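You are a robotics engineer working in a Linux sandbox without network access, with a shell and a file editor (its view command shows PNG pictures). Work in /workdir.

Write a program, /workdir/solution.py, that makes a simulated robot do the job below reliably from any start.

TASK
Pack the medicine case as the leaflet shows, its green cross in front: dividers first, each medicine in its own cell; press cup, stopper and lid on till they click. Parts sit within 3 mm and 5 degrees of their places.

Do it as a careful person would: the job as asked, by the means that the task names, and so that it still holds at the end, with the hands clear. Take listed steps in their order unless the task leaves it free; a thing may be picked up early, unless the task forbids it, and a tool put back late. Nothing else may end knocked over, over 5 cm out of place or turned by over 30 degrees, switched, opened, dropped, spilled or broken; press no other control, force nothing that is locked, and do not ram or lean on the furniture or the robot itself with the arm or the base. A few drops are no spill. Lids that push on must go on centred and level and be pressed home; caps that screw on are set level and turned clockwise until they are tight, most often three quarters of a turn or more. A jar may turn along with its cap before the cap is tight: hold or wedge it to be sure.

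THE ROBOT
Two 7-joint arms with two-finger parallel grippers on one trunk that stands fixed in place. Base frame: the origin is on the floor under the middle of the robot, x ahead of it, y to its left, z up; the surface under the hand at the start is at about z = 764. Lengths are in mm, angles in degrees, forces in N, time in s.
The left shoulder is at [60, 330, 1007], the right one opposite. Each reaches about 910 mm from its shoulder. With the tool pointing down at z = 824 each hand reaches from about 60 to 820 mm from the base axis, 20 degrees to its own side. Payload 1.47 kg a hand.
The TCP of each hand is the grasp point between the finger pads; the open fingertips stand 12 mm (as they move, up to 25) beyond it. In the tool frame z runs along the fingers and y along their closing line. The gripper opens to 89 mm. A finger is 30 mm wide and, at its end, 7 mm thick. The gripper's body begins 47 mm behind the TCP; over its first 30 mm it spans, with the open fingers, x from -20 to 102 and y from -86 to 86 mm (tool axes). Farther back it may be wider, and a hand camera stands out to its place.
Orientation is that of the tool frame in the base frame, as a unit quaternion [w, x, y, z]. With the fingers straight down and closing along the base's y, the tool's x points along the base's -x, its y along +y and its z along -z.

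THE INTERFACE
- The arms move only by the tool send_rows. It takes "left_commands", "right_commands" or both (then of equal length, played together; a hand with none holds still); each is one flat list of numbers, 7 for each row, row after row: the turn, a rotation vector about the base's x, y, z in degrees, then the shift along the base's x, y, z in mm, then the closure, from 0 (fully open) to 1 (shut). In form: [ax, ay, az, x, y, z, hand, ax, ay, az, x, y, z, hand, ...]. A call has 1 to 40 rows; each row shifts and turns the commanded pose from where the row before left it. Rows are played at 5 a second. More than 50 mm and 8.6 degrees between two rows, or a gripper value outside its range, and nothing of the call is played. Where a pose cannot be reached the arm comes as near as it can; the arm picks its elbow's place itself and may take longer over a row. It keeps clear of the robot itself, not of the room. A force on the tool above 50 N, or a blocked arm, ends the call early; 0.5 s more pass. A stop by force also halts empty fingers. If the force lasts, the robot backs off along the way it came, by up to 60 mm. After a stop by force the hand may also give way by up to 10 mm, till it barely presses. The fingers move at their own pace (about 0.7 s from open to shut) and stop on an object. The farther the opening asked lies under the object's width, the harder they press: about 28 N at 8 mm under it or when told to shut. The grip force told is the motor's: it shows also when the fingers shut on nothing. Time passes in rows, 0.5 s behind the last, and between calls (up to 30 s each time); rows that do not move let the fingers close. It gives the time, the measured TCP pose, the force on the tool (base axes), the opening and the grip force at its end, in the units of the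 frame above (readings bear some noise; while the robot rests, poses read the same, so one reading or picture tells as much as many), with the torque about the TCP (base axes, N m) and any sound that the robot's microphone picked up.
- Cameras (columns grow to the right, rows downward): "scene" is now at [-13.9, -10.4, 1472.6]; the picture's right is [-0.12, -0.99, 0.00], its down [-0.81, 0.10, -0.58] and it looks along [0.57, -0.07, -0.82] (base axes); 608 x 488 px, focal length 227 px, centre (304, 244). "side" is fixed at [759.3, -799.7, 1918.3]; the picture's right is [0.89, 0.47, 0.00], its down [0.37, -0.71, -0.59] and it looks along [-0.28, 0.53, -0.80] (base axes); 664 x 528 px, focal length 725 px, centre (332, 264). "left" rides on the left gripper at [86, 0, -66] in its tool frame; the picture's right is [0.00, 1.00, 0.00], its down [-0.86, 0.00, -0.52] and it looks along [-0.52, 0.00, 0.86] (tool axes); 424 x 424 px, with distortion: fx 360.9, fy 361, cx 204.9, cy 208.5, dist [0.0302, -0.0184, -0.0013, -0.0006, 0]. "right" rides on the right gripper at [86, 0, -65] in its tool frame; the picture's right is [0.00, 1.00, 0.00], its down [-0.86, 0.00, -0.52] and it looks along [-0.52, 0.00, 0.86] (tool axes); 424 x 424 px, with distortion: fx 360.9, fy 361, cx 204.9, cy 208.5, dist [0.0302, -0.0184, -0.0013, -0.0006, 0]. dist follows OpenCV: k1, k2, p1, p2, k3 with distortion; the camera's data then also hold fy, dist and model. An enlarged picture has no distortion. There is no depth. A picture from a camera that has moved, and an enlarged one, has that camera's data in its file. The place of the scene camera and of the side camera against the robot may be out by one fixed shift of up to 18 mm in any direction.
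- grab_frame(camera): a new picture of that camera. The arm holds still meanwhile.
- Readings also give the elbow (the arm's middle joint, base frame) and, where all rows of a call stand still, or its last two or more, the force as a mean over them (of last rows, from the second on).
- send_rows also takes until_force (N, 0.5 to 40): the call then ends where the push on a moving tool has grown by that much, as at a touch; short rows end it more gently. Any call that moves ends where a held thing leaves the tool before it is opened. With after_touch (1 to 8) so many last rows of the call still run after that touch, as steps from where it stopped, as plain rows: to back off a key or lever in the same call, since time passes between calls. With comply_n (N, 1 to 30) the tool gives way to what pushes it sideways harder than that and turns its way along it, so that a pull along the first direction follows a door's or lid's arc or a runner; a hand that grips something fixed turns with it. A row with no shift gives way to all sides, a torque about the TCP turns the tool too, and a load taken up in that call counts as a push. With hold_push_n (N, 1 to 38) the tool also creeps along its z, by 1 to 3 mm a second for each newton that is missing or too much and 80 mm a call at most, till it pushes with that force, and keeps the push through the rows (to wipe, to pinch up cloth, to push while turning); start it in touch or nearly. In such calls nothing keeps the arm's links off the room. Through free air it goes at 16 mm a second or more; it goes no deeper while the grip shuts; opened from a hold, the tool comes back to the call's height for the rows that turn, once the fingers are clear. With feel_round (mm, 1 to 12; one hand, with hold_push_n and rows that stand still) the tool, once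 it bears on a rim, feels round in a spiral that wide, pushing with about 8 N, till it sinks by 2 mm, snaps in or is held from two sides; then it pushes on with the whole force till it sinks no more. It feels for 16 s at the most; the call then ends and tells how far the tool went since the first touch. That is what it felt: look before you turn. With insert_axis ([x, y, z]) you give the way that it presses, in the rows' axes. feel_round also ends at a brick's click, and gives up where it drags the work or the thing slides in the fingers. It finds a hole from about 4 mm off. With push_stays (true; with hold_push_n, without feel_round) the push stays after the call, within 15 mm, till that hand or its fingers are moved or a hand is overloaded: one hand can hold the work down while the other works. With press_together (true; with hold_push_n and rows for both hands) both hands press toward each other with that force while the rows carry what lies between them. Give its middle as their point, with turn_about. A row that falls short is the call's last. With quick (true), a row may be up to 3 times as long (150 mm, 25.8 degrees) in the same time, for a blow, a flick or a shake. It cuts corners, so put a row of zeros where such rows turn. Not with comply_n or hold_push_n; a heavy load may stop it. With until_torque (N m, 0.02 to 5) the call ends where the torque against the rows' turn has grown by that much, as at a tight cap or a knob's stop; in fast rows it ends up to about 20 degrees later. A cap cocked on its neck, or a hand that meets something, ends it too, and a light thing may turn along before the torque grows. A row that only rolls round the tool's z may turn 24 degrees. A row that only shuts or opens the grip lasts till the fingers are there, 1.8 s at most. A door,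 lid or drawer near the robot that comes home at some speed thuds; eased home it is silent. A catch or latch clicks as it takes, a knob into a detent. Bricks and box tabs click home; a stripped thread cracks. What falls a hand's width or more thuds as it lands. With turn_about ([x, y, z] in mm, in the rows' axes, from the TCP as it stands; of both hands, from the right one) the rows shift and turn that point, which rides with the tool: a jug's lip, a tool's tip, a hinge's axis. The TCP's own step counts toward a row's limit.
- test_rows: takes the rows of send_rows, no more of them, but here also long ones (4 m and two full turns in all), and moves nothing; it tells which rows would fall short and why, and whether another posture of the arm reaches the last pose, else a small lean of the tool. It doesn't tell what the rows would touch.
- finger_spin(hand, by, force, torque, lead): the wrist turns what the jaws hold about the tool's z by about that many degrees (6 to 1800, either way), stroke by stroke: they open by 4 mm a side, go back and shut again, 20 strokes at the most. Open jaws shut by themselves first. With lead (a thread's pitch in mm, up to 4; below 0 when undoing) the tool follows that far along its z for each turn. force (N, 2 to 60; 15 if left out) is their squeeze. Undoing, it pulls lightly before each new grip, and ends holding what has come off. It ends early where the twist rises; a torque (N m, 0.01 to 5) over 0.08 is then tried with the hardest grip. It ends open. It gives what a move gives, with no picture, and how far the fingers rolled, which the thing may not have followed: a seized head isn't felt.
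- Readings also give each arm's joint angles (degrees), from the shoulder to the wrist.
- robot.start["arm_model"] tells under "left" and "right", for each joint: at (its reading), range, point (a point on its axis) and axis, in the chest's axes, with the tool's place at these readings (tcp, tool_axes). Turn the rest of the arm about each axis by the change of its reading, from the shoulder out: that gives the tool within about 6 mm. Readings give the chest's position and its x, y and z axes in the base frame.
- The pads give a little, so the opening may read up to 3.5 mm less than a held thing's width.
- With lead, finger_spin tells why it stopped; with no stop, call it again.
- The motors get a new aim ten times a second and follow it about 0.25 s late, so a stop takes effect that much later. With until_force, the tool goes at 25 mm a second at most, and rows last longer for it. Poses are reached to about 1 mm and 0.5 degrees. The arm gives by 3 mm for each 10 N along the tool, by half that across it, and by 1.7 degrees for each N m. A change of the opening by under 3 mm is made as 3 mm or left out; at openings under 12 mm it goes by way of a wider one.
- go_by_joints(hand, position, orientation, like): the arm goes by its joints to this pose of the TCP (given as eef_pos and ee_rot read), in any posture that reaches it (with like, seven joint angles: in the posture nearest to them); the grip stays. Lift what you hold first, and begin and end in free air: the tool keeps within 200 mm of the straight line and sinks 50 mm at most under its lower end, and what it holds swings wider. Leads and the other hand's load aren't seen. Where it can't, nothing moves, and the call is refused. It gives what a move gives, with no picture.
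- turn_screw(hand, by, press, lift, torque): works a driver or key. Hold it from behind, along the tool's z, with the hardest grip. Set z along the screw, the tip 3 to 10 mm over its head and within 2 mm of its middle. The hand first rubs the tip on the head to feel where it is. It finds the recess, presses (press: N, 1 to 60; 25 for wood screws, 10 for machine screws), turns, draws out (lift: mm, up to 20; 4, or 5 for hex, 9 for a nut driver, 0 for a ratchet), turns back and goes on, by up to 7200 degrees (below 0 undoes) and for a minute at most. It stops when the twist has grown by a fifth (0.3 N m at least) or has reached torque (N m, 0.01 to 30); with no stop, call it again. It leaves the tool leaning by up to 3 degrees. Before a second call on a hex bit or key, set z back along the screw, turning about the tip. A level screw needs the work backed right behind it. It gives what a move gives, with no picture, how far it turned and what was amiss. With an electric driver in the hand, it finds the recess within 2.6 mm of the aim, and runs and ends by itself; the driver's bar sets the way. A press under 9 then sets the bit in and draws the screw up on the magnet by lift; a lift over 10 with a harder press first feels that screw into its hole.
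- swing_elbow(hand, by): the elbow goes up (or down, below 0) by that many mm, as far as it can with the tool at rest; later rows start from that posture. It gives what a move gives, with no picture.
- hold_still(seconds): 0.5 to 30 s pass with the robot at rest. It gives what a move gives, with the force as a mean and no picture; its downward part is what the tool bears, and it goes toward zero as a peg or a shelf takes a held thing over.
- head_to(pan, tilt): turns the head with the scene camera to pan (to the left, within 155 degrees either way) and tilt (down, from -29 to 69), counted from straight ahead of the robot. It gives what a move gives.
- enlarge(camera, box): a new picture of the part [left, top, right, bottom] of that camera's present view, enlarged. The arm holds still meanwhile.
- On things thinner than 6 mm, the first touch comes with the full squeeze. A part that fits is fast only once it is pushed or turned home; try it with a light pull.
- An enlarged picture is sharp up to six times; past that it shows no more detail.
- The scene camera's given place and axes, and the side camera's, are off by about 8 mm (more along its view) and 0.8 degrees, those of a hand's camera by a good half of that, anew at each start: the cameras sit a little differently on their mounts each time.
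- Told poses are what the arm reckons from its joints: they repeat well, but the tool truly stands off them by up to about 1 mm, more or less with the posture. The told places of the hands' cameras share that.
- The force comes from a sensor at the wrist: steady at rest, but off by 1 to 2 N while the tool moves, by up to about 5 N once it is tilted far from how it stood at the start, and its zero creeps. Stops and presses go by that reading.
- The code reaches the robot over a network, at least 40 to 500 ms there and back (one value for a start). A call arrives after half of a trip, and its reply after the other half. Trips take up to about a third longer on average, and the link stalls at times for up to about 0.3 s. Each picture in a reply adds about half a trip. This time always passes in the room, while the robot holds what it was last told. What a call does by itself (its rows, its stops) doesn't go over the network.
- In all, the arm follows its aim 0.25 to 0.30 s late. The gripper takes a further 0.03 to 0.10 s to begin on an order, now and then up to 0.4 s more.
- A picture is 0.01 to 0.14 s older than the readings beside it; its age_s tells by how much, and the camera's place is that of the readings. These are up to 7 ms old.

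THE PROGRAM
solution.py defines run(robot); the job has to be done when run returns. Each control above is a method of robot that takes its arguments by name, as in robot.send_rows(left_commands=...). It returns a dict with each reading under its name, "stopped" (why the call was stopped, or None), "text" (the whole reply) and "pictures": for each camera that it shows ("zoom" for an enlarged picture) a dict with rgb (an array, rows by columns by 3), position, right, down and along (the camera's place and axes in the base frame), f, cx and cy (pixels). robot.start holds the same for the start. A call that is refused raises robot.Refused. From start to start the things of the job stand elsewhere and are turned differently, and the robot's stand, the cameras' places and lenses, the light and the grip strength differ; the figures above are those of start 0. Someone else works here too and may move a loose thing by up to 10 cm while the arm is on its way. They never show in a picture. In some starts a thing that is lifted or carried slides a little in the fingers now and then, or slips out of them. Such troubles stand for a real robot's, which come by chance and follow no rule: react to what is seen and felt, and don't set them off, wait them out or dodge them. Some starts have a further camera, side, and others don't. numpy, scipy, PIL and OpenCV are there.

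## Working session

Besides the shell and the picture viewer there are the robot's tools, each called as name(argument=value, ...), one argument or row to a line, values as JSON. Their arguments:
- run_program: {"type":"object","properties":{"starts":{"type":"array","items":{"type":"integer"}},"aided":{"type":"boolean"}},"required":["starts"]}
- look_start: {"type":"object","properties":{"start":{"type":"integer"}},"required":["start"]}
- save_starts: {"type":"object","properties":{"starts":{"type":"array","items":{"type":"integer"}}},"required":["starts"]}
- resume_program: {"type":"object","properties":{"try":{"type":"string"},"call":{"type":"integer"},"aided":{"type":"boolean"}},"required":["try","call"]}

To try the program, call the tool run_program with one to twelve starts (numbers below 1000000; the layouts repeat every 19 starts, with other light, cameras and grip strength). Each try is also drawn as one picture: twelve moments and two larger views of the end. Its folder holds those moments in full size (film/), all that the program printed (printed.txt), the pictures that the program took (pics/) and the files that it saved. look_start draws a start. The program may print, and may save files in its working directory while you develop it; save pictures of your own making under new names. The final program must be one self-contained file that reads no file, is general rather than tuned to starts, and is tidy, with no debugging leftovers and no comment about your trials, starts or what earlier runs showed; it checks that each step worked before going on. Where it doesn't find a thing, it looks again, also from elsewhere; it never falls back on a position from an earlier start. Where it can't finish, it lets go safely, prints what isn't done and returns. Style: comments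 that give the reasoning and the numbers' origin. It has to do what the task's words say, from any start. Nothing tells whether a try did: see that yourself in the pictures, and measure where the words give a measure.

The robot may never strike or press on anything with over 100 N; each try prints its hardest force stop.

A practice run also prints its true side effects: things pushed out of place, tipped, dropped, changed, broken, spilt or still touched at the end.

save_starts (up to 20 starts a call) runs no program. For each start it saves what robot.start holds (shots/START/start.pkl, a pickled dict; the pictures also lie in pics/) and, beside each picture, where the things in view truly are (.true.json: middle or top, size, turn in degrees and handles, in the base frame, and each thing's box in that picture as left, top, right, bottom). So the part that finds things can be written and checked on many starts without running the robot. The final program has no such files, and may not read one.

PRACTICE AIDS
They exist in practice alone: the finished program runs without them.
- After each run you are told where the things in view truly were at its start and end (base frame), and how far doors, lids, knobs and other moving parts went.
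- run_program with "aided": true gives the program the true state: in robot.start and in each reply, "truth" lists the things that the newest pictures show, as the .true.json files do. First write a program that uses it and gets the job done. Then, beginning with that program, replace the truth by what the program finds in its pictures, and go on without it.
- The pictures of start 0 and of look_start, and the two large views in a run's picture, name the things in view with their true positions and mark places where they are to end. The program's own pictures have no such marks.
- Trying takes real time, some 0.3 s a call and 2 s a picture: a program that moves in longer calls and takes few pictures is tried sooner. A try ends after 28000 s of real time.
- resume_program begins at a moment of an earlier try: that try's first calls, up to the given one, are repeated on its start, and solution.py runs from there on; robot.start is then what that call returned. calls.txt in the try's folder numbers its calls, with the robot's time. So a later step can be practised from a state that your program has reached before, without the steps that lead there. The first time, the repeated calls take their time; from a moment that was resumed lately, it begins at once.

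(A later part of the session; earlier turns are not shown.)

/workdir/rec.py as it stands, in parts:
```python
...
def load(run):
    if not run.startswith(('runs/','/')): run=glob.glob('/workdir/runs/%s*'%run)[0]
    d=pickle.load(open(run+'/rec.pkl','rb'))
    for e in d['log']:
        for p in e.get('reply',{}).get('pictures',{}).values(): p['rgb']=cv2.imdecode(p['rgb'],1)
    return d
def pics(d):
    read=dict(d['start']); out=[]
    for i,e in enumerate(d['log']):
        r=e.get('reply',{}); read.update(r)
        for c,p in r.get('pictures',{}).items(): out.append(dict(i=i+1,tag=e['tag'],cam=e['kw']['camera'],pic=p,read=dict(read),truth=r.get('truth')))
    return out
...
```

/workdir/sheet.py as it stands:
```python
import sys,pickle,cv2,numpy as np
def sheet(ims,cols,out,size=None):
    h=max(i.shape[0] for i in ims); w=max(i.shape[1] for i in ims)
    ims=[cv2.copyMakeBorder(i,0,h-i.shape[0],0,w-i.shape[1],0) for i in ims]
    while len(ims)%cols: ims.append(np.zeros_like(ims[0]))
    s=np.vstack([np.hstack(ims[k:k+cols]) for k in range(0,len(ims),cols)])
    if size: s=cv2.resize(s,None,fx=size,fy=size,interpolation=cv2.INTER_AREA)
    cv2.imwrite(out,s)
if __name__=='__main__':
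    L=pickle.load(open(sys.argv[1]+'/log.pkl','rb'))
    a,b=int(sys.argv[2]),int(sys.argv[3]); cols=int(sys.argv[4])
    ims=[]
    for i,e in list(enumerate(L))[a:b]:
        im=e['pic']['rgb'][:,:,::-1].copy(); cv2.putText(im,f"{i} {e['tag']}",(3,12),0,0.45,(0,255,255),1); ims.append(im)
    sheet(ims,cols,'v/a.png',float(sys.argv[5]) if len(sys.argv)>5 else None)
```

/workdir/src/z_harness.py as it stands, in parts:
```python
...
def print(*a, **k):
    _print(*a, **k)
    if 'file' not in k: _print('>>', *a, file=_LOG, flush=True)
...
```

```bash
cd /workdir && cat runs/015_start54/log.txt | cut -c1-170
```

```text
c12 t23 calib  [628.8  12.3 774.5] 71
c14 t28 calib  [629.6  11.8 775.2] 81
c16 t32 calib  [627.8  12.1 774.9] 80
c18 t36 calib  [629.8  10.7 775.6] 77
c21 t41 calib  [629.5  10.  775.2] 77
c24 t46 calib  [627.7  10.5 775. ] 78
c29 t62 calib  [633.   14.4 770.7] 77
c31 t65 calib  [627.7  15.6 770.2] 76
c34 t71 calib  [625.4  11.8 767.5] 77
c37 t77 calib  [623.9  10.5 769.7] 83
c40 t82 calib  [627.3   4.9 769.6] 76
c43 t87 calib  [633.2   6.4 770.1] 81
c58 t116 stock lid at [784.6  10.7 770.5] tilt 0.0 e0.54 c0.74 s1.7
c58 t116 stock long divider at [737.1 301.  773.5] tilt 6.4 e0.72 c0.56 s1.4
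c58 t116 stock short divider 1 at [615.8 219.6 772.8] tilt 3.2 e0.71 c0.60 s1.3
c58 t116 stock short divider 2 at [567.9 221.4 775.6] tilt 2.9 e0.73 c0.55 s1.4
c58 t116 stock short divider 3 at [658.4 220.3 775.8] tilt 0.0 e0.61 c0.45 s1.5
c58 t116 stock lotion at [ 562.6 -436.8  774.7] tilt 86.8 e0.64 c0.65 s1.0
c58 t116 stock plasters at [ 684.1 -224.2  771.8] tilt 0.0 e0.69 c0.72 s2.6
c58 t116 stock saline at [ 684.2 -154.3  771.8] tilt 0.0 e0.66 c0.73 s2.3
c58 t116 stock syrup at [ 604.4 -309.8  772.3] tilt 0.0 e0.57 c0.57 s3.4
c58 t116 stock eye drops at [ 606.1 -246.8  772.2] tilt 0.0 e0.57 c0.67 s3.1
c58 t116 stock balm at [ 538.1 -192.6  770.4] tilt 0.0 e0.59 c0.63 s1.4
c58 t116 stock tablet tube at [ 525.3 -259.3  829.2] tilt 178.8 e0.61 c0.32 s1.7
c58 t116 stock cup at [ 827.4 -150.1  791. ] tilt 178.5 e0.59 c0.80 s3.0
c58 t116 stock gauze at [ 627.  -163.5  774. ] tilt 0.0 e0.56 c0.75 s2.0
c58 t116 stock stopper at [ 746.9 -262.5  773.5] tilt 0.0 e0.57 c0.86 s4.0
c62 t154 measure long divider at [734.  300.4 771.7] tilt 0.0 e0.66 c0.58 s2.0 True
c62 t154 off long divider [104.9 290.   -4.5] 0.1
c62 t154 plan long divider left 0.3 3 True False 0
c66 t164 hover long divider at [733.4 299.7 771.9] tilt 0.0 e0.81 c0.49 s0.8
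c69 t169 closed long divider False 2.7 25.2 [ 0.3  0.1 -0.1 -0.   0.2 -0.2]
c78 t185 held long divider at [628.1  10.8 835.8] tilt 0.2 e0.62 c0.66 s1.2 [ 0.3  0.7  0.3  0.4 -0.   0. ]
c81 t188 held long divider at [629.1   9.8 815.9] tilt 0.3 e0.66 c0.64 s1.2 [-0.2 -0.  -0.2  0.6  0.  -0.1]
c83 t195 down long divider -0.6 [ 0.4 -0.6  0.9] [ 0.4 -0.3 -0.6 -0.   0.  -0.1]
c88 t199 inspect long divider at [628.9   9.6 774.8] tilt 0.0 e0.68 c0.46 s1.0
c88 t199 off long divider [ 0.2  0.1 -1.2] 0.2
c93 t208 measure short divider 1 at [613.7 220.2 772.4] tilt 0.0 e0.61 c0.44 s2.0 True
c93 t208 off short divider 1 [-15.  261.6  -3.6] 89.7
c93 t208 plan short divider 1 left 0.1 3 True False 0
c96 t225 hover short divider 1 at [613.7 219.3 772.7] tilt 0.0 e0.86 c0.64 s1.0
c99 t230 closed short divider 1 False 2.7 25.1 [-0.2 -0.5  0.2  0.1 -0.1  0.1]
c105 t238 held short divider 1 at [628.1 -41.1 835.1] tilt 0.3 e0.73 c0.64 s1.3 [-0.3 -0.4  0.9 -0.  -0.1 -0.2]
c108 t241 held short divider 1 at [629.1 -41.2 815.3] tilt 0.4 e0.70 c0.64 s1.2 [ 0.3  0.1  0.2 -0.3  0.1  0.1]
c110 t248 down short divider 1 0.1 [ 0.3 -0.2  1. ] [ 0.2  0.   0.1 -0.2 -0.  -0.1]
c115 t252 inspect short divider 1 at [626.9 -41.4 774.7] tilt 0.0 e0.76 c0.75 s0.9
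c115 t252 off short divider 1 [-1.1  0.5 -0.7] 0.1
c120 t263 measure short divider 2 at [568.  220.2 772.1] tilt 0.0 e0.65 c0.54 s2.0 True
c120 t263 off short divider 2 [-60.1 211.3  -3.1] 89.7
c120 t263 plan short divider 2 left 0.1 3 True False 0
c123 t271 hover short divider 2 at [568.  222.1 772.3] tilt 0.0 e0.81 c0.72 s1.0
c126 t276 closed short divider 2 False 2.7 24.6 [ 0.2  0.3  0.2 -0.  -0.3  0.2]
c131 t283 held short divider 2 at [628.6   9.7 834. ] tilt 0.4 e0.75 c0.68 s1.4 [ 0.1 -0.4  1.  -0.  -0.2 -0.1]
c134 t286 held short divider 2 at [628.3   8.7 816.3] tilt 0.3 e0.75 c0.67 s1.4 [-0.   0.3 -0.5  0.   0.2  0. ]
c136 t293 down short divider 2 0.0 [ 0.  -0.2  0.7] [ 0.9  0.3  0.   0.4 -0.   0.3]
c141 t297 inspect short divider 2 at [627.2   9.7 775.1] tilt 0.0 e0.72 c0.77 s1.1
c141 t297 off short divider 2 [-1.   0.8 -0.8] 0.2
c148 t308 measure short divider 3 at [657.6 220.6 772.1] tilt 0.0 e0.65 c0.53 s2.0 True
c148 t308 off short divider 3 [ 29.4 160.9  -3.7] 89.7
c148 t308 plan short divider 3 left 0.1 3 True False 0
c152 t317 hover short divider 3 at [657.9 220.7 772.3] tilt 0.0 e0.77 c0.48 s1.0
c155 t323 closed short divider 3 False 2.7 25.1 [-0.   0.3 -0.2 -0.1  0.3 -0.2]
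c160 t329 held short divider 3 at [627.   59.8 835.6] tilt 0.6 e0.68 c0.66 s1.0 [-0.5 -0.1 -0.5 -0.  -0.2 -0.5]
c163 t332 held short divider 3 at [627.2  60.3 815.4] tilt 0.5 e0.67 c0.61 s1.0 [ 0.6 -0.1  0.2  0.2  0.  -0.1]
c165 t339 down short divider 3 0.2 [ 0.1 -0.4  0.4] [ 0.3 -0.1  0.2 -0.1  0.3  0.2]
c170 t343 inspect short divider 3 at [624.9  60.7 775.4] tilt 0.0 e0.78 c0.78 s1.3
c170 t343 off short divider 3 [-1.8 -0.2 -0.3] 0.2
c177 t358 measure plasters at [ 683.3 -224.7  771.7] tilt 0.0 e0.65 c0.67 s2.0 True
c177 t358 off plasters [  29.2 -158.8   -4.1] 89.7
c177 t358 plan plasters right 0.1 42 True False 0
c180 t364 hover plasters at [ 682.1 -225.   770.8] tilt 0.0 e0.69 c0.74 s1.0
c183 t369 closed plasters False 41.4 8.2 [ 0.7 -0.1  0.2  0.2 -0.3  0. ]
c189 t385 held plasters at [654.  -66.5 834.9] tilt 0.2 e0.63 c0.73 s1.7 [-0.7 -0.1  0.8 -0.5 -0.1 -0.4]
c192 t388 held plasters at [653.9 -66.3 816.2] tilt 0.7 e0.62 c0.71 s1.7 [ 0.1 -0.3 -0.3  0.3  0.1 -0.2]
c194 t395 down plasters -1.1 [ 0.3 -0.6  2.9] [ 1.  -0.5 -1.1  0.4  0.3  0. ]
c199 t398 inspect plasters at [654.3 -64.6 776. ] tilt 0.0 e0.66 c0.71 s1.6
c199 t398 off plasters [ 0.2  1.2 -0.5] 0.3
c203 t405 measure tablet tube at [ 524.  -261.3  772.2] tilt 0.0 e0.61 c0.68 s2.0 True
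c203 t405 off tablet tube [-130.  -246.3   -4.2] 0.1
c203 t405 plan tablet tube right 1.4 36 True False 0
c206 t413 hover tablet tube at [ 523.9 -260.9  771.9] tilt 0.0 e0.58 c0.73 s1.0
c209 t418 closed tablet tube False 35.7 17.4 [ 1.  -0.  -0.6  0.6 -0.3  0.3]
c214 t426 held tablet tube at [653.8 -14.3 866.8] tilt 0.3 e0.59 c0.79 s1.7 [ 0.1 -0.6 -1.  -0.4 -0.1  0.1]
c217 t429 held tablet tube at [654.7 -14.4 815.3] tilt 0.5 e0.59 c0.78 s1.7 [ 0.6 -0.4  0.1  0.   0.2 -0. ]
c219 t436 down tablet tube 0.4 [ 0.  -0.1  0.6] [ 1.3 -0.3  0.4  0.6 -0.1  0.2]
c224 t440 inspect tablet tube at [655.2 -16.1 776.2] tilt 0.9 e0.64 c0.74 s1.6
c224 t440 off tablet tube [ 0.9 -0.3  0.1] 0.8
c229 t448 measure gauze at [ 625.9 -163.9  773.3] tilt 0.0 e0.53 c0.74 s2.0 True
c229 t448 off gauze [ -28.4 -199.3   -2.7] 0.1
c229 t448 plan gauze right 0.7 36 True False 10
c232 t455 hover gauze at [ 626.6 -163.8  773.8] tilt 0.0 e0.54 c0.65 s1.0
c235 t460 closed gauze False 36.1 10.6 [-0.3 -0.2 -0.4  0.4  0.3  0.2]
c240 t466 held gauze at [653.7  37.4 855.6] tilt 0.3 e0.54 c0.60 s1.7 [ 1.8 -0.8  0.5 -0.1 -0.1 -0.2]
c243 t470 held gauze at [653.5  36.  815.6] tilt 0.4 e0.59 c0.74 s1.7 [ 0.3 -0.5 -0.7 -0.  -0.2 -0.1]
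c245 t476 down gauze 1.2 [-0.1 -0.3  1. ] [-0.3  0.4  1.2 -0.1  0.3 -0. ]
c250 t480 inspect gauze at [653.8  35.4 777.4] tilt 0.0 e0.51 c0.75 s1.7
c250 t480 off gauze [-0.6 -0.1  1.2] 0.1
c254 t488 measure syrup at [ 603.2 -310.   772.7] tilt 0.0 e0.55 c0.62 s2.0 True
c254 t488 off syrup [ -51.1 -396.3   -3.4] 0.1
c254 t488 plan syrup right 1.5 23.2 True False 10
c258 t497 hover syrup at [ 603.7 -309.6  773.1] tilt 0.0 e0.56 c0.58 s1.0
c261 t503 closed syrup False 22.8 25.2 [-0.   0.2 -0.9  0.1 -0.1  0. ]
c268 t513 held syrup at [653.9  87.4 856.3] tilt 0.7 e0.64 c0.64 s1.6 [ 0.4 -0.5 -0.9 -0.7 -0.6 -0.1]
c271 t517 held syrup at [654.4  86.9 815. ] tilt 0.5 e0.59 c0.64 s1.6 [ 0.4 -0.3  0.8  0.4  0.7 -0.1]
c273 t524 down syrup 0.3 [ 0.  -0.2  1.4] [ 0.5 -0.   0.3  0.2 -0.1 -0.1]
c278 t527 inspect syrup at [654.8  86.  776.1] tilt 0.0 e0.59 c0.64 s1.6
c278 t527 off syrup [ 0.7 -0.2  0.3] 0.1
c283 t537 measure stopper at [ 746.  -262.6  773.2] tilt 0.0 e0.62 c0.84 s2.0 True
c283 t537 off stopper [  91.1 -247.4  -52.8] 0.9
c283 t537 off stopper [  91.1 -247.4  -52.8] 0.9
c283 t537 plan stopper right 2.0 36 True False 10
c286 t546 hover stopper at [ 747.  -262.3  774. ] tilt 0.0 e0.67 c0.78 s1.0
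c289 t550 closed stopper False 35.3 22.4 [-0.2  0.3  0.4 -0.   0.1  0.1]
c294 t558 held stopper at [654.2 -13.5 855.6] tilt 1.3 e0.57 c0.78 s1.7 [ 1.1 -0.7  0.3 -0.5  0.1 -0.1]
c297 t560 held stopper at [655.  -14.9 837.6] tilt 1.0 e0.57 c0.83 s1.7 [ 0.6 -0.1 -0.3 -0.1  0.3  0. ]
c299 t565 down stopper 2.0 [-0.1 -0.3  1.1] [ 0.3  1.   2.   0.  -0.1  0.3]
c300 t566 press  3.4 1.8 [-0.3 -0.2  0.   0.1 -0.1 -0. ] [-0.2  0. ] []
c301 t567 press  5.7 2.0 [ 0.9  0.3  0.  -0.1  0.2  0. ] [-0.9 -0.5] []
c302 t568 press  10.5 1.7 [ 1.1  0.2  0.  -0.  -0.2 -0. ] [-1.2 -0.8] []
c303 t570 press  18.2 1.4 [ 0.9  0.6  0.   0.2 -0.5 -0. ] [-1.1 -1.7] []
c304 t572 press  24.9 1.2 [ 0.8  0.6  0.   0.5 -0.2 -0.4] [ 0.3 -1.2] []
  [c305 heard] snap
c305 t573 press  25.5 -0.1 [ 0.2  0.3  0.   0.1 -0.2 -0. ] [ 1.4 -0.1] ['snap']
c311 t580 inspect tablet tube at [654.9 -14.7 777.2] tilt 0.0 e0.58 c0.80 s2.0
c311 t580 off tablet tube [0.6 0.3 1.1] 0.1
c315 t590 measure cup at [ 825.5 -150.3  771.7] tilt 0.0 e0.59 c0.81 s2.0 True
c315 t590 off cup [ 170.6 -236.6  -61.8] 0.0
c315 t590 off cup [ 170.6 -236.6  -61.8] 0.0
c315 t590 plan cup right 4.4 29.5 True False 20
c318 t598 hover cup at [ 826.1 -150.4  772.2] tilt 0.0 e0.83 c0.79 s1.0
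c321 t604 closed cup False 29.3 16.7 [-1.7 -0.8 -0.7 -0.1  0.  -0.1]
c326 t611 held cup at [654.5  87.8 873.6] tilt 0.5 e0.68 c0.83 s1.5 [ 2.6 -0.9  0.4 -0.2  0.7 -0.1]
c329 t616 held cup at [653.7  85.4 853.1] tilt 0.1 e0.62 c0.83 s1.5 [ 0.2  0.2  0.3 -0.1  0.3 -0. ]
c331 t621 down cup 2.0 [-0.1 -0.3  1.4] [-1.2 -1.2  2.   0.1  0.1 -0.2]
c332 t622 press  3.1 1.8 [ 0.4  0.3  0.   0.1 -0.2 -0. ] [ 0.  -0.6] []
c333 t623 press  5.7 1.8 [ 0.2  0.3  0.  -0.1 -0.  -0. ] [ 0.3 -0.1] []
c334 t625 press  9.0 1.7 [ 0.2  0.1  0.  -0.   0.1  0. ] [0.1 0.2] []
c335 t627 press  15.3 -0.4 [-0.5 -1.1  0.   0.5  0.3 -0. ] [0.6 0.5] []
  [c336 heard] snap
c336 t628 press  19.2 -3.9 [-1.1 -1.1  0.  -0.2  0.4 -0.1] [ 0.2 -0.6] ['snap']
c342 t635 inspect syrup at [653.1  85.5 776.2] tilt 0.0 e0.62 c0.87 s2.0
c342 t635 off syrup [-1.1 -0.9  0.7] 0.1
c346 t643 measure balm at [ 537.1 -193.   772.4] tilt 0.0 e0.55 c0.75 s2.0 True
c346 t643 off balm [ -62.5 -127.2   -3.5] 0.1
c346 t643 plan balm right 0.0 30 True False 0
c349 t649 hover balm at [ 536.6 -193.1  771.7] tilt 0.0 e0.54 c0.75 s1.0
c352 t654 closed balm False 30.0 24.5 [-0.4 -0.2 -0.5 -0.   0.3 -0.1]
c357 t660 held balm at [599.5 -66.  865.8] tilt 0.5 e0.58 c0.77 s1.5 [ 0.9  0.2 -0.4 -0.4  0.1  0.1]
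c360 t663 held balm at [599.4 -65.6 815.7] tilt 0.4 e0.61 c0.77 s1.5 [-0.2 -1.  -0.1  0.4 -0.1 -0.3]
c362 t670 down balm 0.3 [ 0.1 -0.4  0.5] [ 0.3  0.1  0.3 -0.   0.3  0.1]
c367 t674 inspect balm at [600.  -65.9 776.2] tilt 0.0 e0.58 c0.79 s1.4
c367 t674 off balm [ 0.2 -0.  -0. ] 0.1
c371 t683 measure lotion at [ 564.9 -435.   783.2] tilt 90.0 e0.63 c0.78 s2.0 True
c371 t683 off lotion [ -37.1 -457.8  -30.9] 90.1
c371 t683 plan lotion right 7.9 40 False False 20
c374 t694 hover lotion at [ 565.2 -434.6  784.1] tilt 90.0 e0.60 c0.71 s1.0
c377 t699 closed lotion False 38.4 21.7 [-0.5 -0.9 -0.6  0.1  0.3 -0.2]
c383 t711 held lotion at [ 554.6 -365.2  802.4] tilt 0.5 e0.61 c0.70 s1.5 [-0.2 -0.2 -1.2  0.1  0.4 -0.1]
c386 t714 held lotion at [ 556.1 -365.2  780.5] tilt 0.4 e0.64 c0.70 s1.5 [ 0.2 -0.4 -0.1  0.1 -0.1  0.3]
c388 t718 down lotion 0.0 [-0.1 -0.5  1.1] [-0.8 -0.6  0.   0.2 -0.1 -0.2]
c398 t739 measure lotion at [ 556.  -365.2  772.2] tilt 0.0 e0.65 c0.74 s2.0 True
c398 t739 off lotion [ -43.8 -350.1   -4. ] 0.1
c398 t739 plan lotion right 0.0 22.8 True False 0
c400 t742 hover lotion at [ 555.9 -365.3  772.6] tilt 0.0 e0.62 c0.73 s1.0
c403 t746 closed lotion False 22.4 22.5 [ 0.1 -0.5 -0.5  0.  -0.1 -0. ]
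c409 t758 held lotion at [599.2 -14.4 855.7] tilt 0.2 e0.56 c0.69 s1.6 [ 0.7 -0.9 -0.4  0.1  0.4 -0.2]
c412 t761 held lotion at [600.1 -15.3 815.9] tilt 0.6 e0.58 c0.69 s1.6 [ 0.1 -0.2 -0.  -0.1 -0.2 -0.1]
c414 t768 down lotion -0.4 [ 0.  -0.6  0.9] [ 0.5 -0.  -0.4  0.1  0.1  0.2]
c419 t772 inspect lotion at [600.1 -14.7 776.2] tilt 0.0 e0.54 c0.75 s1.7
c419 t772 off lotion [ 0.3 -0.2 -0.2] 0.1
c424 t780 measure saline at [ 682.6 -155.   772.6] tilt 0.0 e0.57 c0.82 s2.0 True
c424 t780 off saline [  82.9 -191.3   -3.7] 89.4
c424 t780 plan saline right 3.0 31 True False 0
c426 t785 hover saline at [ 683.  -155.5  770.8] tilt 0.0 e0.63 c0.86 s1.0
c429 t790 closed saline False 30.8 9.4 [-0.9  0.1  0.2 -0.2 -0.2  0. ]
c435 t799 held saline at [597.8  35.7 856.3] tilt 0.9 e0.62 c0.78 s1.4 [-1.5  0.8  0.1 -0.9  0.2 -0.4]
c438 t802 held saline at [599.4  35.9 816.4] tilt 0.3 e0.69 c0.74 s1.4 [-0.3 -0.   0.3 -0.  -0.  -0.2]
c440 t809 down saline 0.1 [-0.3 -0.5  1. ] [-0.3  0.3  0.1 -0.2 -0.   0.1]
c445 t813 inspect saline at [599.4  36.6 775.6] tilt 0.0 e0.68 c0.76 s1.5
c445 t813 off saline [-0.6  0.7 -0.7] 0.3
c450 t823 measure eye drops at [ 605.5 -246.6  772.5] tilt 0.0 e0.59 c0.76 s2.0 True
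c450 t823 off eye drops [   5.6 -333.3   -3.7] 0.1
c450 t823 plan eye drops right 0.6 17.8 True False 10
c452 t828 hover eye drops at [ 605.1 -246.8  772.2] tilt 0.0 e0.58 c0.73 s1.0
c455 t833 closed eye drops False 17.9 20.7 [ 0.1  0.1 -0.3 -0.1  0.   0.1]
c462 t848 held eye drops at [598.2  87.7 866.1] tilt 0.6 e0.55 c0.75 s1.5 [ 0.4 -1.6  0.3  0.3  0.4 -0.1]
c465 t852 held eye drops at [599.1  86.9 815.9] tilt 0.5 e0.60 c0.76 s1.5 [-0.  -0.3 -0.3  0.2 -0.1 -0.2]
c467 t859 down eye drops 0.9 [ 0.2 -0.4  0.9] [ 0.6  0.9  0.9 -0.1  0.1 -0.3]
c472 t863 inspect eye drops at [600.3  85.9 776.1] tilt 1.2 e0.58 c0.79 s1.6
c472 t863 off eye drops [0.8 0.3 0.6] 1.0
c482 t886 inspect plasters at [654.4 -64.  775.6] tilt 0.0 e0.68 c0.78 s2.0
c482 t886 off plasters [ 0.1  1.8 -0.5] 0.9
c482 t886 inspect tablet tube at [654.6 -14.3 777.4] tilt 0.0 e0.56 c0.58 s3.0
c482 t886 off tablet tube [0.4 0.7 1.3] 0.1
c482 t886 inspect gauze at [653.4  35.4 776.4] tilt 0.0 e0.52 c0.52 s2.0
c482 t886 off gauze [-0.8 -0.2  0.5] 0.1
c482 t886 inspect syrup at [652.9  85.7 776.4] tilt 0.0 e0.65 c0.87 s3.0
c482 t886 off syrup [-1.3 -0.8  0.5] 0.1
c482 t886 inspect balm at [600.2 -65.8 776.3] tilt 0.0 e0.53 c0.80 s2.1
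c482 t886 off balm [0.5 0.  0.1] 0.1
c482 t886 inspect lotion at [599.8 -14.3 776.8] tilt 0.0 e0.57 c0.79 s2.3
c482 t886 off lotion [0.  0.8 0.7] 0.1
c482 t886 inspect saline at [599.4  36.8 776.3] tilt 0.0 e0.80 c0.73 s2.4
c482 t886 off saline [-0.4  1.1  0.3] 0.3
c482 t886 inspect eye drops at [600.7  87.1 776.5] tilt 0.0 e0.58 c0.80 s2.4
c482 t886 off eye drops [0.9 0.7 0.6] 0.1
c487 t898 measure lid at [783.1  10.7 770.7] tilt 0.0 e0.55 c0.80 s2.0 True
c487 t898 off lid [156.1   0.3 -33.4] 0.3
c487 t898 off lid [156.1   0.3 -33.4] 0.3
c487 t898 plan lid left 5.4 79 True False 30
c490 t905 hover lid at [782.6  10.6 771.2] tilt 0.0 e0.66 c0.75 s1.0
c493 t909 closed lid False 80.2 27.8 [-2.4 -0.   0.7 -0.5 -0.7 -0. ]
c499 t919 held lid at [626.2  11.4 874.5] tilt 0.6 e0.57 c0.67 s1.2 [ 1.2 -1.3  0.4  0.6 -0.8  0.3]
c502 t923 held lid at [624.4   9.2 815. ] tilt 0.9 e0.61 c0.69 s1.3 [-0.8  0.3  0.5 -0.4  0.  -0.2]
c504 t928 down lid 2.6 [ 2.  -0.3  1.4] [-1.7  0.4  2.6 -0.3 -0.1  0. ]
c505 t929 press  4.0 2.5 [-0.1 -0.1  0.   0.1 -0.1  0. ] [3.  0.9] []
c506 t930 press  5.7 1.9 [ 0.4 -0.1  0.  -0.  -0.1  0.1] [3.  0.6] []
c507 t931 press  9.7 1.3 [ 1.  -0.5  0.   0.   0.1 -0.1] [2.  1.1] []
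c508 t933 press  15.7 0.7 [ 0.7 -0.   0.  -0.6 -0.1 -0.2] [ 4.6 -0.4] []
c509 t935 press  21.9 0.5 [ 0.6 -0.1  0.  -0.6  0.1 -0. ] [ 5.7 -0.1] []
  [c510 heard] snap
c510 t936 press  25.6 -0.6 [ 1.2 -0.2  0.  -0.8  0.1 -0.1] [ 8.4 -0.5] ['snap']
c515 t941 inspect lid at [626.4  10.6 803.7] tilt 0.0 e0.62 c0.74 s1.7
c515 t941 off lid [-0.6  0.5 -0.3] 0.2
>> The case is packed and shut.
>> wall 2172 s, cpu 120 s, 518 calls, 164 pictures
```

```bash
cd /workdir && for s in 38 39 42 43 45 50 52; do echo "== $s"; grep -E "down|does not go" runs/015_start$s/log.txt | grep -iE "divider" | cut -c1-120; done
```

```text
== 38
c83 t197 down long divider 13.8 [ 0.2  0.6 -0.3] [-0.6 -1.  13.8  0.2  0.  -0.1]
c88 t202 down long divider 29.4 [-0.4  1.   0.1] [-0.2  0.3 29.4 -0.1  0.2 -0.1]
c93 t208 down long divider 30.1 [-0.1  0.2 -0.5] [ 0.5 -0.1 30.1 -0.6 -0.2 -0.1]
c98 t213 down long divider 31.1 [-0.1  0.3  0. ] [-0.1  0.1 31.1  0.5 -0.1  0.5]
c103 t218 down long divider 29.9 [-0.2  0.3 -0.1] [ 0.1  0.3 29.9  0.1  0.2 -0.5]
>> long divider: the long divider does not go in
c129 t271 down long divider 29.8 [0.1 0.8 0.3] [-0.6  0.3 29.8 -0.1 -0.3 -0.2]
c134 t276 down long divider 29.8 [0.3 1.3 0.8] [ 0.6  0.1 29.8 -0.1  0.4  0.3]
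c139 t282 down long divider 30.6 [-0.3  1.6  0.4] [-0.1  0.  30.6  0.2 -0.  -0.2]
c144 t286 down long divider 31.1 [0.1 0.1 0.2] [-0.9 -0.1 31.1 -0.1 -0.2  0.1]
c149 t292 down long divider 30.0 [-0.1  0.   0.3] [ 0.3 -0.1 30.  -0.1  0.2 -0.2]
>> long divider: the long divider does not go in
c180 t362 down short divider 1 -0.3 [ 0.1 -0.5  0.8] [ 0.7 -0.  -0.3 -0.1 -0.1 -0.2]
c207 t413 down short divider 2 -0.4 [-0.3 -0.8  0.3] [-0.1 -0.5 -0.4  0.1 -0.1 -0.3]
c235 t460 down short divider 3 -0.3 [-0.3  0.2  0.7] [ 0.   0.9 -0.3 -0.  -0.   0.3]
== 39
c85 t200 down long divider 0.8 [ 0.1 -0.1  1.2] [-0.1 -0.5  0.8  0.1 -0.3  0. ]
c110 t245 down short divider 1 1.1 [ 0.5 -0.2  0.6] [-0.1 -0.4  1.1 -0.6 -0.   0.3]
c136 t290 down short divider 2 0.6 [ 0.2 -0.3  1. ] [-0.3  0.4  0.6 -0.  -0.  -0.1]
c161 t330 down short divider 3 30.7 [ 0.1 -0.1  0.5] [-0.7 -0.2 30.7  0.   0.2  0.1]
c166 t335 down short divider 3 31.8 [ 0.2 -0.8  0.3] [ 0.5 -0.8 31.8 -0.1 -0.1 -0.2]
c171 t340 down short divider 3 34.1 [0. 0. 1.] [-0.1  0.8 34.1  0.   0.3 -0.1]
c176 t348 down short divider 3 2.3 [-0.1 -1.1  1.8] [-0.1 -0.3  2.3  0.1 -0.1  0.4]
c181 t353 down short divider 3 32.5 [ 0.4 -0.2  0.5] [ 0.6  0.6 32.5  0.1  0.2 -0.3]
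>> short divider 3: the short divider 3 does not go in
c212 t422 down short divider 3 0.3 [0.6 0.  1.1] [ 0.6 -0.6  0.3 -0.4 -0.2 -0.3]
== 42
c88 t236 down long divider 0.2 [ 0.2 -0.2  0.1] [ 1.2 -0.8  0.2  0.1 -0.1 -0.3]
c113 t292 down short divider 1 0.7 [0.  0.2 0.6] [-0.1  0.6  0.7 -0.3  0.2  0.1]
c139 t345 down short divider 2 0.3 [ 0.5 -0.2  0.2] [ 0.6  0.1  0.3  0.2 -0.1  0. ]
c168 t414 down short divider 3 15.2 [ 0.9  1.1 -0.5] [-1.1 -0.  15.2  0.2  0.1  0.1]
c173 t421 down short divider 3 29.4 [0.8 0.5 0. ] [ 0.6  0.5 29.4 -0.1 -0.2  0.2]
c178 t428 down short divider 3 14.6 [ 0.9  2.4 -0.7] [-0.6  0.2 14.6 -0.1 -0.  -0.1]
c183 t435 down short divider 3 32.9 [-0.1  0.1  1.1] [ 1.  -1.6 32.9 -0.2 -0.3 -0.3]
c188 t441 down short divider 3 29.0 [0.3 0.8 0.1] [-0.7  0.9 29.   0.3  0.3  0. ]
>> short divider 3: the short divider 3 does not go in
c215 t497 down short divider 3 -0.3 [ 0.2 -0.3  0.2] [ 0.6  0.3 -0.3  0.2 -0.1  0.1]
== 43
c78 t186 down long divider 0.7 [-0.6  0.   0.2] [0.2 0.4 0.7 0.1 0.1 0.2]
c129 t300 down short divider 1 1.3 [-0.9  0.   0.5] [ 0.1 -0.5  1.3  0.  -0.2 -0.2]
c155 t344 down short divider 2 1.3 [-0.6 -0.2  0.7] [-0.3  0.5  1.3  0.2  0.1  0. ]
c180 t393 down short divider 3 30.7 [ 0.4 -0.3 -1.1] [-0.2  0.2 30.7 -0.2 -0.4 -0.1]
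c185 t398 down short divider 3 31.0 [-0.4 -0.2  1. ] [-0.2  0.1 31.  -0.5  0.5  0.2]
c190 t402 down short divider 3 31.7 [-0.7 -0.4  0.8] [-0.  -0.1 31.7  0.5 -0.1  0.1]
c195 t408 down short divider 3 8.6 [ 2.5 -0.7 -0.9] [-0.  -0.2  8.6  0.2 -0.3 -0.3]
c200 t413 down short divider 3 31.3 [ 0.8 -0.5  0.5] [ 0.3  0.2 31.3 -0.1  0.4  0.2]
>> short divider 3: the short divider 3 does not go in
c227 t457 down short divider 3 7.5 [ 0.9 -0.6 -0.6] [ 0.2  0.1  7.5 -0.1  0.  -0.3]
c232 t462 down short divider 3 31.2 [ 1.9 -0.3  1. ] [ 0.1  0.2 31.2 -0.1 -0.1  0.1]
c237 t466 down short divider 3 30.7 [ 1.6 -0.1  1.1] [ 0.2  0.  30.7  0.2  0.1 -0. ]
c242 t470 down short divider 3 30.0 [ 2.2 -0.7 -0.8] [ 0.1 -0.  30.  -0.2 -0.1  0.1]
c247 t475 down short divider 3 31.9 [ 1.8 -0.2  0.5] [ 0.3  0.7 31.9  0.3  0.1  0.1]
>> short divider 3: the short divider 3 does not go in
== 45
c90 t200 down long divider -0.3 [0.5 0.4 0.5] [ 0.5 -0.9 -0.3  0.1 -0.3 -0.2]
c116 t252 down short divider 1 0.6 [0.6 0.2 0.2] [0.1 0.5 0.6 0.  0.3 0.1]
c144 t297 down short divider 2 2.1 [ 0.2 -0.7  0.8] [-0.7  0.1  2.1 -0.4 -0.4 -0.3]
c149 t301 down short divider 2 31.9 [ 0.4 -0.1  0.4] [ 0.1 -0.5 31.9 -0.1  0.1  0.3]
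c154 t305 down short divider 2 33.2 [1.  0.4 0.4] [ 0.5  0.7 33.2  0.  -0.1 -0.5]
c159 t310 down short divider 2 20.4 [ 0.1 -1.2 -0.3] [-0.2 -0.8 20.4 -0.1 -0.1  0.3]
c164 t315 down short divider 2 31.1 [ 0.2 -2.3 -0.2] [-0.4 -0.1 31.1  0.2 -0.3  0.3]
>> short divider 2: the short divider 2 does not go in
c193 t361 down short divider 2 33.0 [0.9 0.  0.6] [ 0.5  1.1 33.  -0.1  0.1 -0.1]
c198 t367 down short divider 2 8.4 [ 1.7 -1.6 -0.3] [-0.8 -0.5  8.4 -0.1  0.   0.4]
c203 t372 down short divider 2 33.1 [0.8 0.2 0.7] [ 0.8  0.2 33.1  0.1 -0.2 -0.3]
c208 t378 down short divider 2 11.2 [ 1.3 -1.2 -0.5] [-0.7 -0.2 11.2 -0.   0.1  0.4]
c213 t383 down short divider 2 31.5 [ 0.2  0.1 -0.1] [-0.1 -0.7 31.5 -0.2  0.1 -0. ]
>> short divider 2: the short divider 2 does not go in
c239 t423 down short divider 2 10.1 [ 2.4 -2.  -1. ] [-0.9 -0.2 10.1  0.2 -0.   0.5]
c244 t431 down short divider 2 0.9 [ 0.7 -1.1  0.6] [-0.6 -0.2  0.9 -0.3  0.2 -0. ]
c271 t471 down short divider 3 32.5 [0.8 0.1 0.3] [ 0.7 -0.3 32.5  0.1 -0.2  0.1]
c276 t475 down short divider 3 34.1 [0.5 0.2 0.9] [ 0.6  0.5 34.1 -0.3  0.2 -0.1]
c281 t479 down short divider 3 33.6 [1.3 0.6 0.2] [ 0.2  0.3 33.6  0.2 -0.1 -0.3]
c286 t483 down short divider 3 32.4 [ 0.5 -1.3 -0.5] [-0.8 -0.4 32.4 -0.2 -0.   0.6]
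c291 t487 down short divider 3 33.9 [0.6 0.2 1. ] [ 0.6  0.1 33.9  0.3 -0.  -0.5]
>> short divider 3: the short divider 3 does not go in
c317 t534 down short divider 3 25.7 [ 1.6 -2.4 -1.1] [-1.1 -0.6 25.7 -0.2  0.1  0.4]
c322 t539 down short divider 3 33.9 [0.7 0.3 1. ] [ 0.2  0.5 33.9 -0.4 -0.3 -0.6]
c327 t543 down short divider 3 33.2 [ 0.8 -1.8  0.9] [ 0.  -0.9 33.2  0.5 -0.1  0.3]
c332 t547 down short divider 3 32.8 [ 0.6 -1.9  0.3] [ 0.4  0.2 32.8 -0.3  0.3  0.2]
c337 t551 down short divider 3 34.0 [ 0.1 -0.9  1.3] [ 0.1  0.6 34.   0.1 -0.2 -0.5]
>> short divider 3: the short divider 3 does not go in
== 50
c84 t228 down long divider 0.3 [-0.1  0.1  0.8] [ 0.5 -1.2  0.3  0.3 -0.4 -0. ]
c109 t275 down short divider 1 -0.3 [0.3 0.  0.3] [ 0.   0.9 -0.3 -0.3 -0.1  0.1]
c134 t325 down short divider 2 11.1 [-0.2  2.9  0.4] [ 0.2  0.8 11.1  0.5  0.2  0.1]
c139 t331 down short divider 2 33.1 [-0.1  0.2  0.6] [-0.  -1.6 33.1 -0.5 -0.  -0.3]
c144 t341 down short divider 2 -0.8 [-0.1  0.4  0.5] [ 0.   0.8 -0.8  0.1 -0.1  0.1]
c173 t397 down short divider 3 12.3 [ 1.7 -0.3 -0.6] [ 0.   0.4 12.3  0.1  0.   0.1]
c178 t404 down short divider 3 20.5 [ 1.3 -0.4 -0.7] [ 0.1  0.4 20.5  0.  -0.  -0.3]
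c183 t412 down short divider 3 15.3 [ 1.4  0.1 -0.5] [ 0.2 -0.  15.3 -0.1 -0.1  0.1]
c188 t420 down short divider 3 8.0 [ 4.7 -1.4 -1.4] [-0.   0.3  8.  -0.1  0.1  0.1]
c193 t427 down short divider 3 30.8 [2.5 0.6 0.5] [ 0.1 -0.5 30.8  0.2 -0.1  0. ]
>> short divider 3: the short divider 3 does not go in
c224 t485 down short divider 3 20.6 [ 2.1 -0.6 -0.7] [-0.   0.9 20.6  0.1  0.2 -0. ]
c229 t492 down short divider 3 18.6 [ 1.9  0.1 -0.4] [ 0.5 -0.1 18.6  0.1  0.1 -0.1]
c234 t499 down short divider 3 31.6 [2.  0.5 1. ] [-0.2  0.1 31.6 -0.4 -0.2  0. ]
c239 t505 down short divider 3 29.3 [ 2.4  0.9 -0.8] [ 0.3 -0.1 29.3  0.4 -0.1  0.1]
c244 t512 down short divider 3 29.5 [ 2.9 -0.2 -1. ] [ 0.4  0.7 29.5 -0.3 -0.   0.2]
>> short divider 3: the short divider 3 does not go in
c274 t590 down short divider 3 1.0 [-0.1 -0.3  1.1] [ 0.6  1.   1.  -0.2 -0.2 -0. ]
== 52
c86 t226 down long divider 6.7 [ 0.2 -0.1  1.1] [-0.6  0.3  6.7 -0.1 -0.   0. ]
c91 t236 down long divider 26.7 [ 1.4 -0.2 -0.5] [ 0.1  0.4 26.7 -0.2  0.   0.1]
c96 t246 down long divider 0.0 [1.3 0.7 1.6] [-0.1  0.5  0.  -0.   0.1 -0.1]
c121 t292 down short divider 1 32.7 [-0.1  0.2  0.6] [-0.4 -1.  32.7 -0.   0.   0.1]
c126 t299 down short divider 1 27.6 [ 2.9 -1.  -1.1] [ 0.8  0.9 27.6 -0.   0.  -0.1]
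c131 t305 down short divider 1 30.0 [ 2.5  0.2 -0.8] [ 0.9  1.1 30.   0.1 -0.1 -0.2]
c136 t312 down short divider 1 34.0 [1.4 0.  0.5] [-0.9 -1.8 34.   0.  -0.2  0.3]
c141 t319 down short divider 1 26.4 [ 2.4  0.6 -0.3] [ 0.8  1.1 26.4 -0.1  0.1 -0.1]
>> short divider 1: the short divider 1 does not go in
c173 t401 down short divider 1 -1.1 [-0.2 -0.3  1.2] [ 1.1 -0.4 -1.1 -0.1 -0.2  0.5]
c200 t462 down short divider 2 32.5 [0.  0.4 0. ] [-0.7 -0.4 32.5  0.   0.1 -0.4]
c205 t472 down short divider 2 -0.5 [-0.8  0.9  2.7] [ 0.  -0.  -0.5 -0.1 -0.2  0.1]
c231 t527 down short divider 3 -0.3 [-0.6  0.6  1.7] [-0.3  0.2 -0.3 -0.1  0.1 -0. ]
```

```bash
cd /workdir && cat tr.py; cat rec.py; sed -n '28,62p' runs/015_start38/log.txt | cut -c1-150
```

```text
# truth trace: prints each change of a thing's true pose
import sys,pickle,glob,numpy as np
run=glob.glob('/workdir/runs/%s*'%sys.argv[1])[0]; d=pickle.load(open(run+'/rec.pkl','rb')); last={}
want=sys.argv[2:] 
for i,e in enumerate([dict(reply=d['start'],tag='')]+d['log']):
    for t in e.get('reply',{}).get('truth') or []:
        n=t['name']
        if n=='short divider' or (want and not any(w in n for w in want)): continue
        k=tuple(t['centre'])+(t['yaw'],)
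        if last.get(n)!=k and n in last: print('c%d'%i,e['tag'],'|',n,[int(x) for x in k],{a:b for a,b in t.items() if a not in('name','centre','yaw','size','box','boxes','handles')} if '-v' in sys.argv else '')
        last[n]=k
import pickle,cv2,numpy as np,glob,sys
from sheet import sheet
def load(run):
    if not run.startswith(('runs/','/')): run=glob.glob('/workdir/runs/%s*'%run)[0]
    d=pickle.load(open(run+'/rec.pkl','rb'))
    for e in d['log']:
        for p in e.get('reply',{}).get('pictures',{}).values(): p['rgb']=cv2.imdecode(p['rgb'],1)
    return d
def pics(d):
    read=dict(d['start']); out=[]
    for i,e in enumerate(d['log']):
        r=e.get('reply',{}); read.update(r)
        for c,p in r.get('pictures',{}).items(): out.append(dict(i=i+1,tag=e['tag'],cam=e['kw']['camera'],pic=p,read=dict(read),truth=r.get('truth')))
    return out
if __name__=='__main__':
    P=pics(load(sys.argv[1])); sel=eval('list(range(len(P)))[%s]'%sys.argv[2]) if ':' in sys.argv[2] else eval('['+sys.argv[2]+']')
    ims=[]
    for k in sel:
        e=P[k]; im=e['pic']['rgb'][:,:,::-1].copy()
        if im.shape[1]>424: im=cv2.resize(im,(424,int(424*im.shape[0]/im.shape[1])),interpolation=cv2.INTER_AREA)
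        cv2.putText(im,f"{k} c{e['i']} {e['cam'][0]} {e['tag']}",(3,18),0,0.65,(0,255,255),2); ims.append(im)
    sheet(ims,int(sys.argv[3]),'v/a.png',float(sys.argv[4]) if len(sys.argv)>4 else None)
c66 t163 measure long divider at [537.  299.9 774.2] tilt 0.0 e0.65 c0.51 s2.0 True
c66 t163 off long divider [107.5 289.2  -2.8] 0.1
c66 t163 plan long divider left 0.1 3 True False 0
c69 t172 hover long divider at [536.6 300.2 774. ] tilt 0.0 e0.63 c0.40 s0.8
c72 t178 closed long divider False 2.6 25.0 [-0.3 -0.9 -0.2  0.1 -0.1  0.1]
c78 t188 held long divider at [428.9  10.5 835.3] tilt 0.1 e0.67 c0.61 s1.3 [-1.4  0.4  1.7  0.2  0.  -0.2]
c81 t191 held long divider at [429.7   9.2 816.9] tilt 0.2 e0.81 c0.59 s1.3 [-0.4  0.2 -0.1 -0.1 -0.1  0.1]
c83 t197 down long divider 13.8 [ 0.2  0.6 -0.3] [-0.6 -1.  13.8  0.2  0.  -0.1]
c86 t198 held long divider at [430.1  10.3 816.7] tilt 0.3 e0.82 c0.58 s1.3 [ 0.1 -0.2  0.2 -0.1  0.  -0. ]
c88 t202 down long divider 29.4 [-0.4  1.   0.1] [-0.2  0.3 29.4 -0.1  0.2 -0.1]
c91 t204 held long divider at [430.9   8.4 817. ] tilt 0.3 e0.82 c0.60 s1.3 [ 0.7 -0.3 -0.2  0.   0.3 -0. ]
c93 t208 down long divider 30.1 [-0.1  0.2 -0.5] [ 0.5 -0.1 30.1 -0.6 -0.2 -0.1]
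c96 t209 held long divider at [430.4   9.9 817.2] tilt 0.5 e0.82 c0.58 s1.3 [-0.2 -0.   0.1 -0.1  0.  -0. ]
c98 t213 down long divider 31.1 [-0.1  0.3  0. ] [-0.1  0.1 31.1  0.5 -0.1  0.5]
c101 t214 held long divider at [429.1   9.5 817. ] tilt 0.1 e0.82 c0.60 s1.3 [-0.3  0.5  0.  -0.  -0.   0.1]
c103 t218 down long divider 29.9 [-0.2  0.3 -0.1] [ 0.1  0.3 29.9  0.1  0.2 -0.5]
>> long divider: the long divider does not go in
c114 t238 measure long divider at [430.6   8.6 791.8] tilt 3.5 e0.69 c0.69 s1.9 True
c114 t238 off long divider [-0.1  0.1 14.3] 3.6
c114 t238 plan long divider left 0.1 3 True False 4
c116 t251 hover long divider at [430.8   9.7 791.4] tilt 3.5 e0.59 c0.34 s0.7
c119 t257 closed long divider False 3.3 25.5 [-0.9 -0.4 -0.1 -0.1 -0.2 -0.1]
c124 t264 held long divider at [429.2  10.2 836.2] tilt 0.3 e0.66 c0.60 s1.3 [-0.9  0.2  1.9  0.1 -0.  -0.2]
c127 t267 held long divider at [428.5   9.6 816.7] tilt 0.3 e0.80 c0.59 s1.3 [-0.4  0.3  0.2 -0.  -0.   0.2]
c129 t271 down long divider 29.8 [0.1 0.8 0.3] [-0.6  0.3 29.8 -0.1 -0.3 -0.2]
c132 t272 held long divider at [429.5   9.6 816.7] tilt 0.3 e0.81 c0.59 s1.3 [-0.1  0.1  0.1 -0.   0.1 -0.1]
c134 t276 down long divider 29.8 [0.3 1.3 0.8] [ 0.6  0.1 29.8 -0.1  0.4  0.3]
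c137 t278 held long divider at [429.1   8.1 817.8] tilt 0.5 e0.80 c0.60 s1.3 [ 0.6 -0.5 -0.9 -0.1  0.5 -0. ]
c139 t282 down long divider 30.6 [-0.3  1.6  0.4] [-0.1  0.  30.6  0.2 -0.  -0.2]
c142 t283 held long divider at [429.3   8.9 816.7] tilt 0.3 e0.81 c0.59 s1.3 [-0.3  0.1  0.4  0.1  0.1 -0.1]
c144 t286 down long divider 31.1 [0.1 0.1 0.2] [-0.9 -0.1 31.1 -0.1 -0.2  0.1]
c147 t287 held long divider at [428.6   8.7 816.6] tilt 0.3 e0.82 c0.60 s1.3 [ 0.3  0.2  0.2 -0.1 -0.2  0.2]
c149 t292 down long divider 30.0 [-0.1  0.   0.3] [ 0.3 -0.1 30.  -0.1  0.2 -0.2]
>> long divider: the long divider does not go in
c160 t312 measure long divider at [430.2   9.2 777.4] tilt 1.5 e0.66 c0.66 s1.4 True
```

```bash
cd /workdir && python3 - <<'E'
from rec import *
P=pics(load('015_start52'))
for k,e in enumerate(P):
    if 78<=e['i']<=125: print(k,e['i'],e['cam'],e['tag'],e['pic']['rgb'].shape,round(e['pic']['f']))
E
```

```text
22 80 left closed long divider (424, 424, 3) 364
23 81 right closed long divider (424, 424, 3) 573
24 83 left held long divider (424, 424, 3) 364
25 84 right held long divider (424, 424, 3) 573
26 88 left down long divider (424, 424, 3) 364
27 89 right down long divider (424, 424, 3) 573
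28 93 left down long divider (424, 424, 3) 364
29 94 right down long divider (424, 424, 3) 573
30 100 left down long divider (424, 424, 3) 364
31 101 right down long divider (424, 424, 3) 573
32 103 left off long divider (424, 424, 3) 364
33 105 left off long divider (424, 424, 3) 364
34 107 left plan short divider 1 (424, 424, 3) 364
35 115 left closed short divider 1 (424, 424, 3) 364
36 116 right closed short divider 1 (424, 424, 3) 833
37 118 left held short divider 1 (424, 424, 3) 364
38 119 right held short divider 1 (424, 424, 3) 833
39 123 left down short divider 1 (424, 424, 3) 364
40 124 right down short divider 1 (424, 424, 3) 833
```

```bash
cd /workdir && python3 rec.py 015_start52 24,25,30,31,37,38 3 1.3
```

```text
(no output)
```

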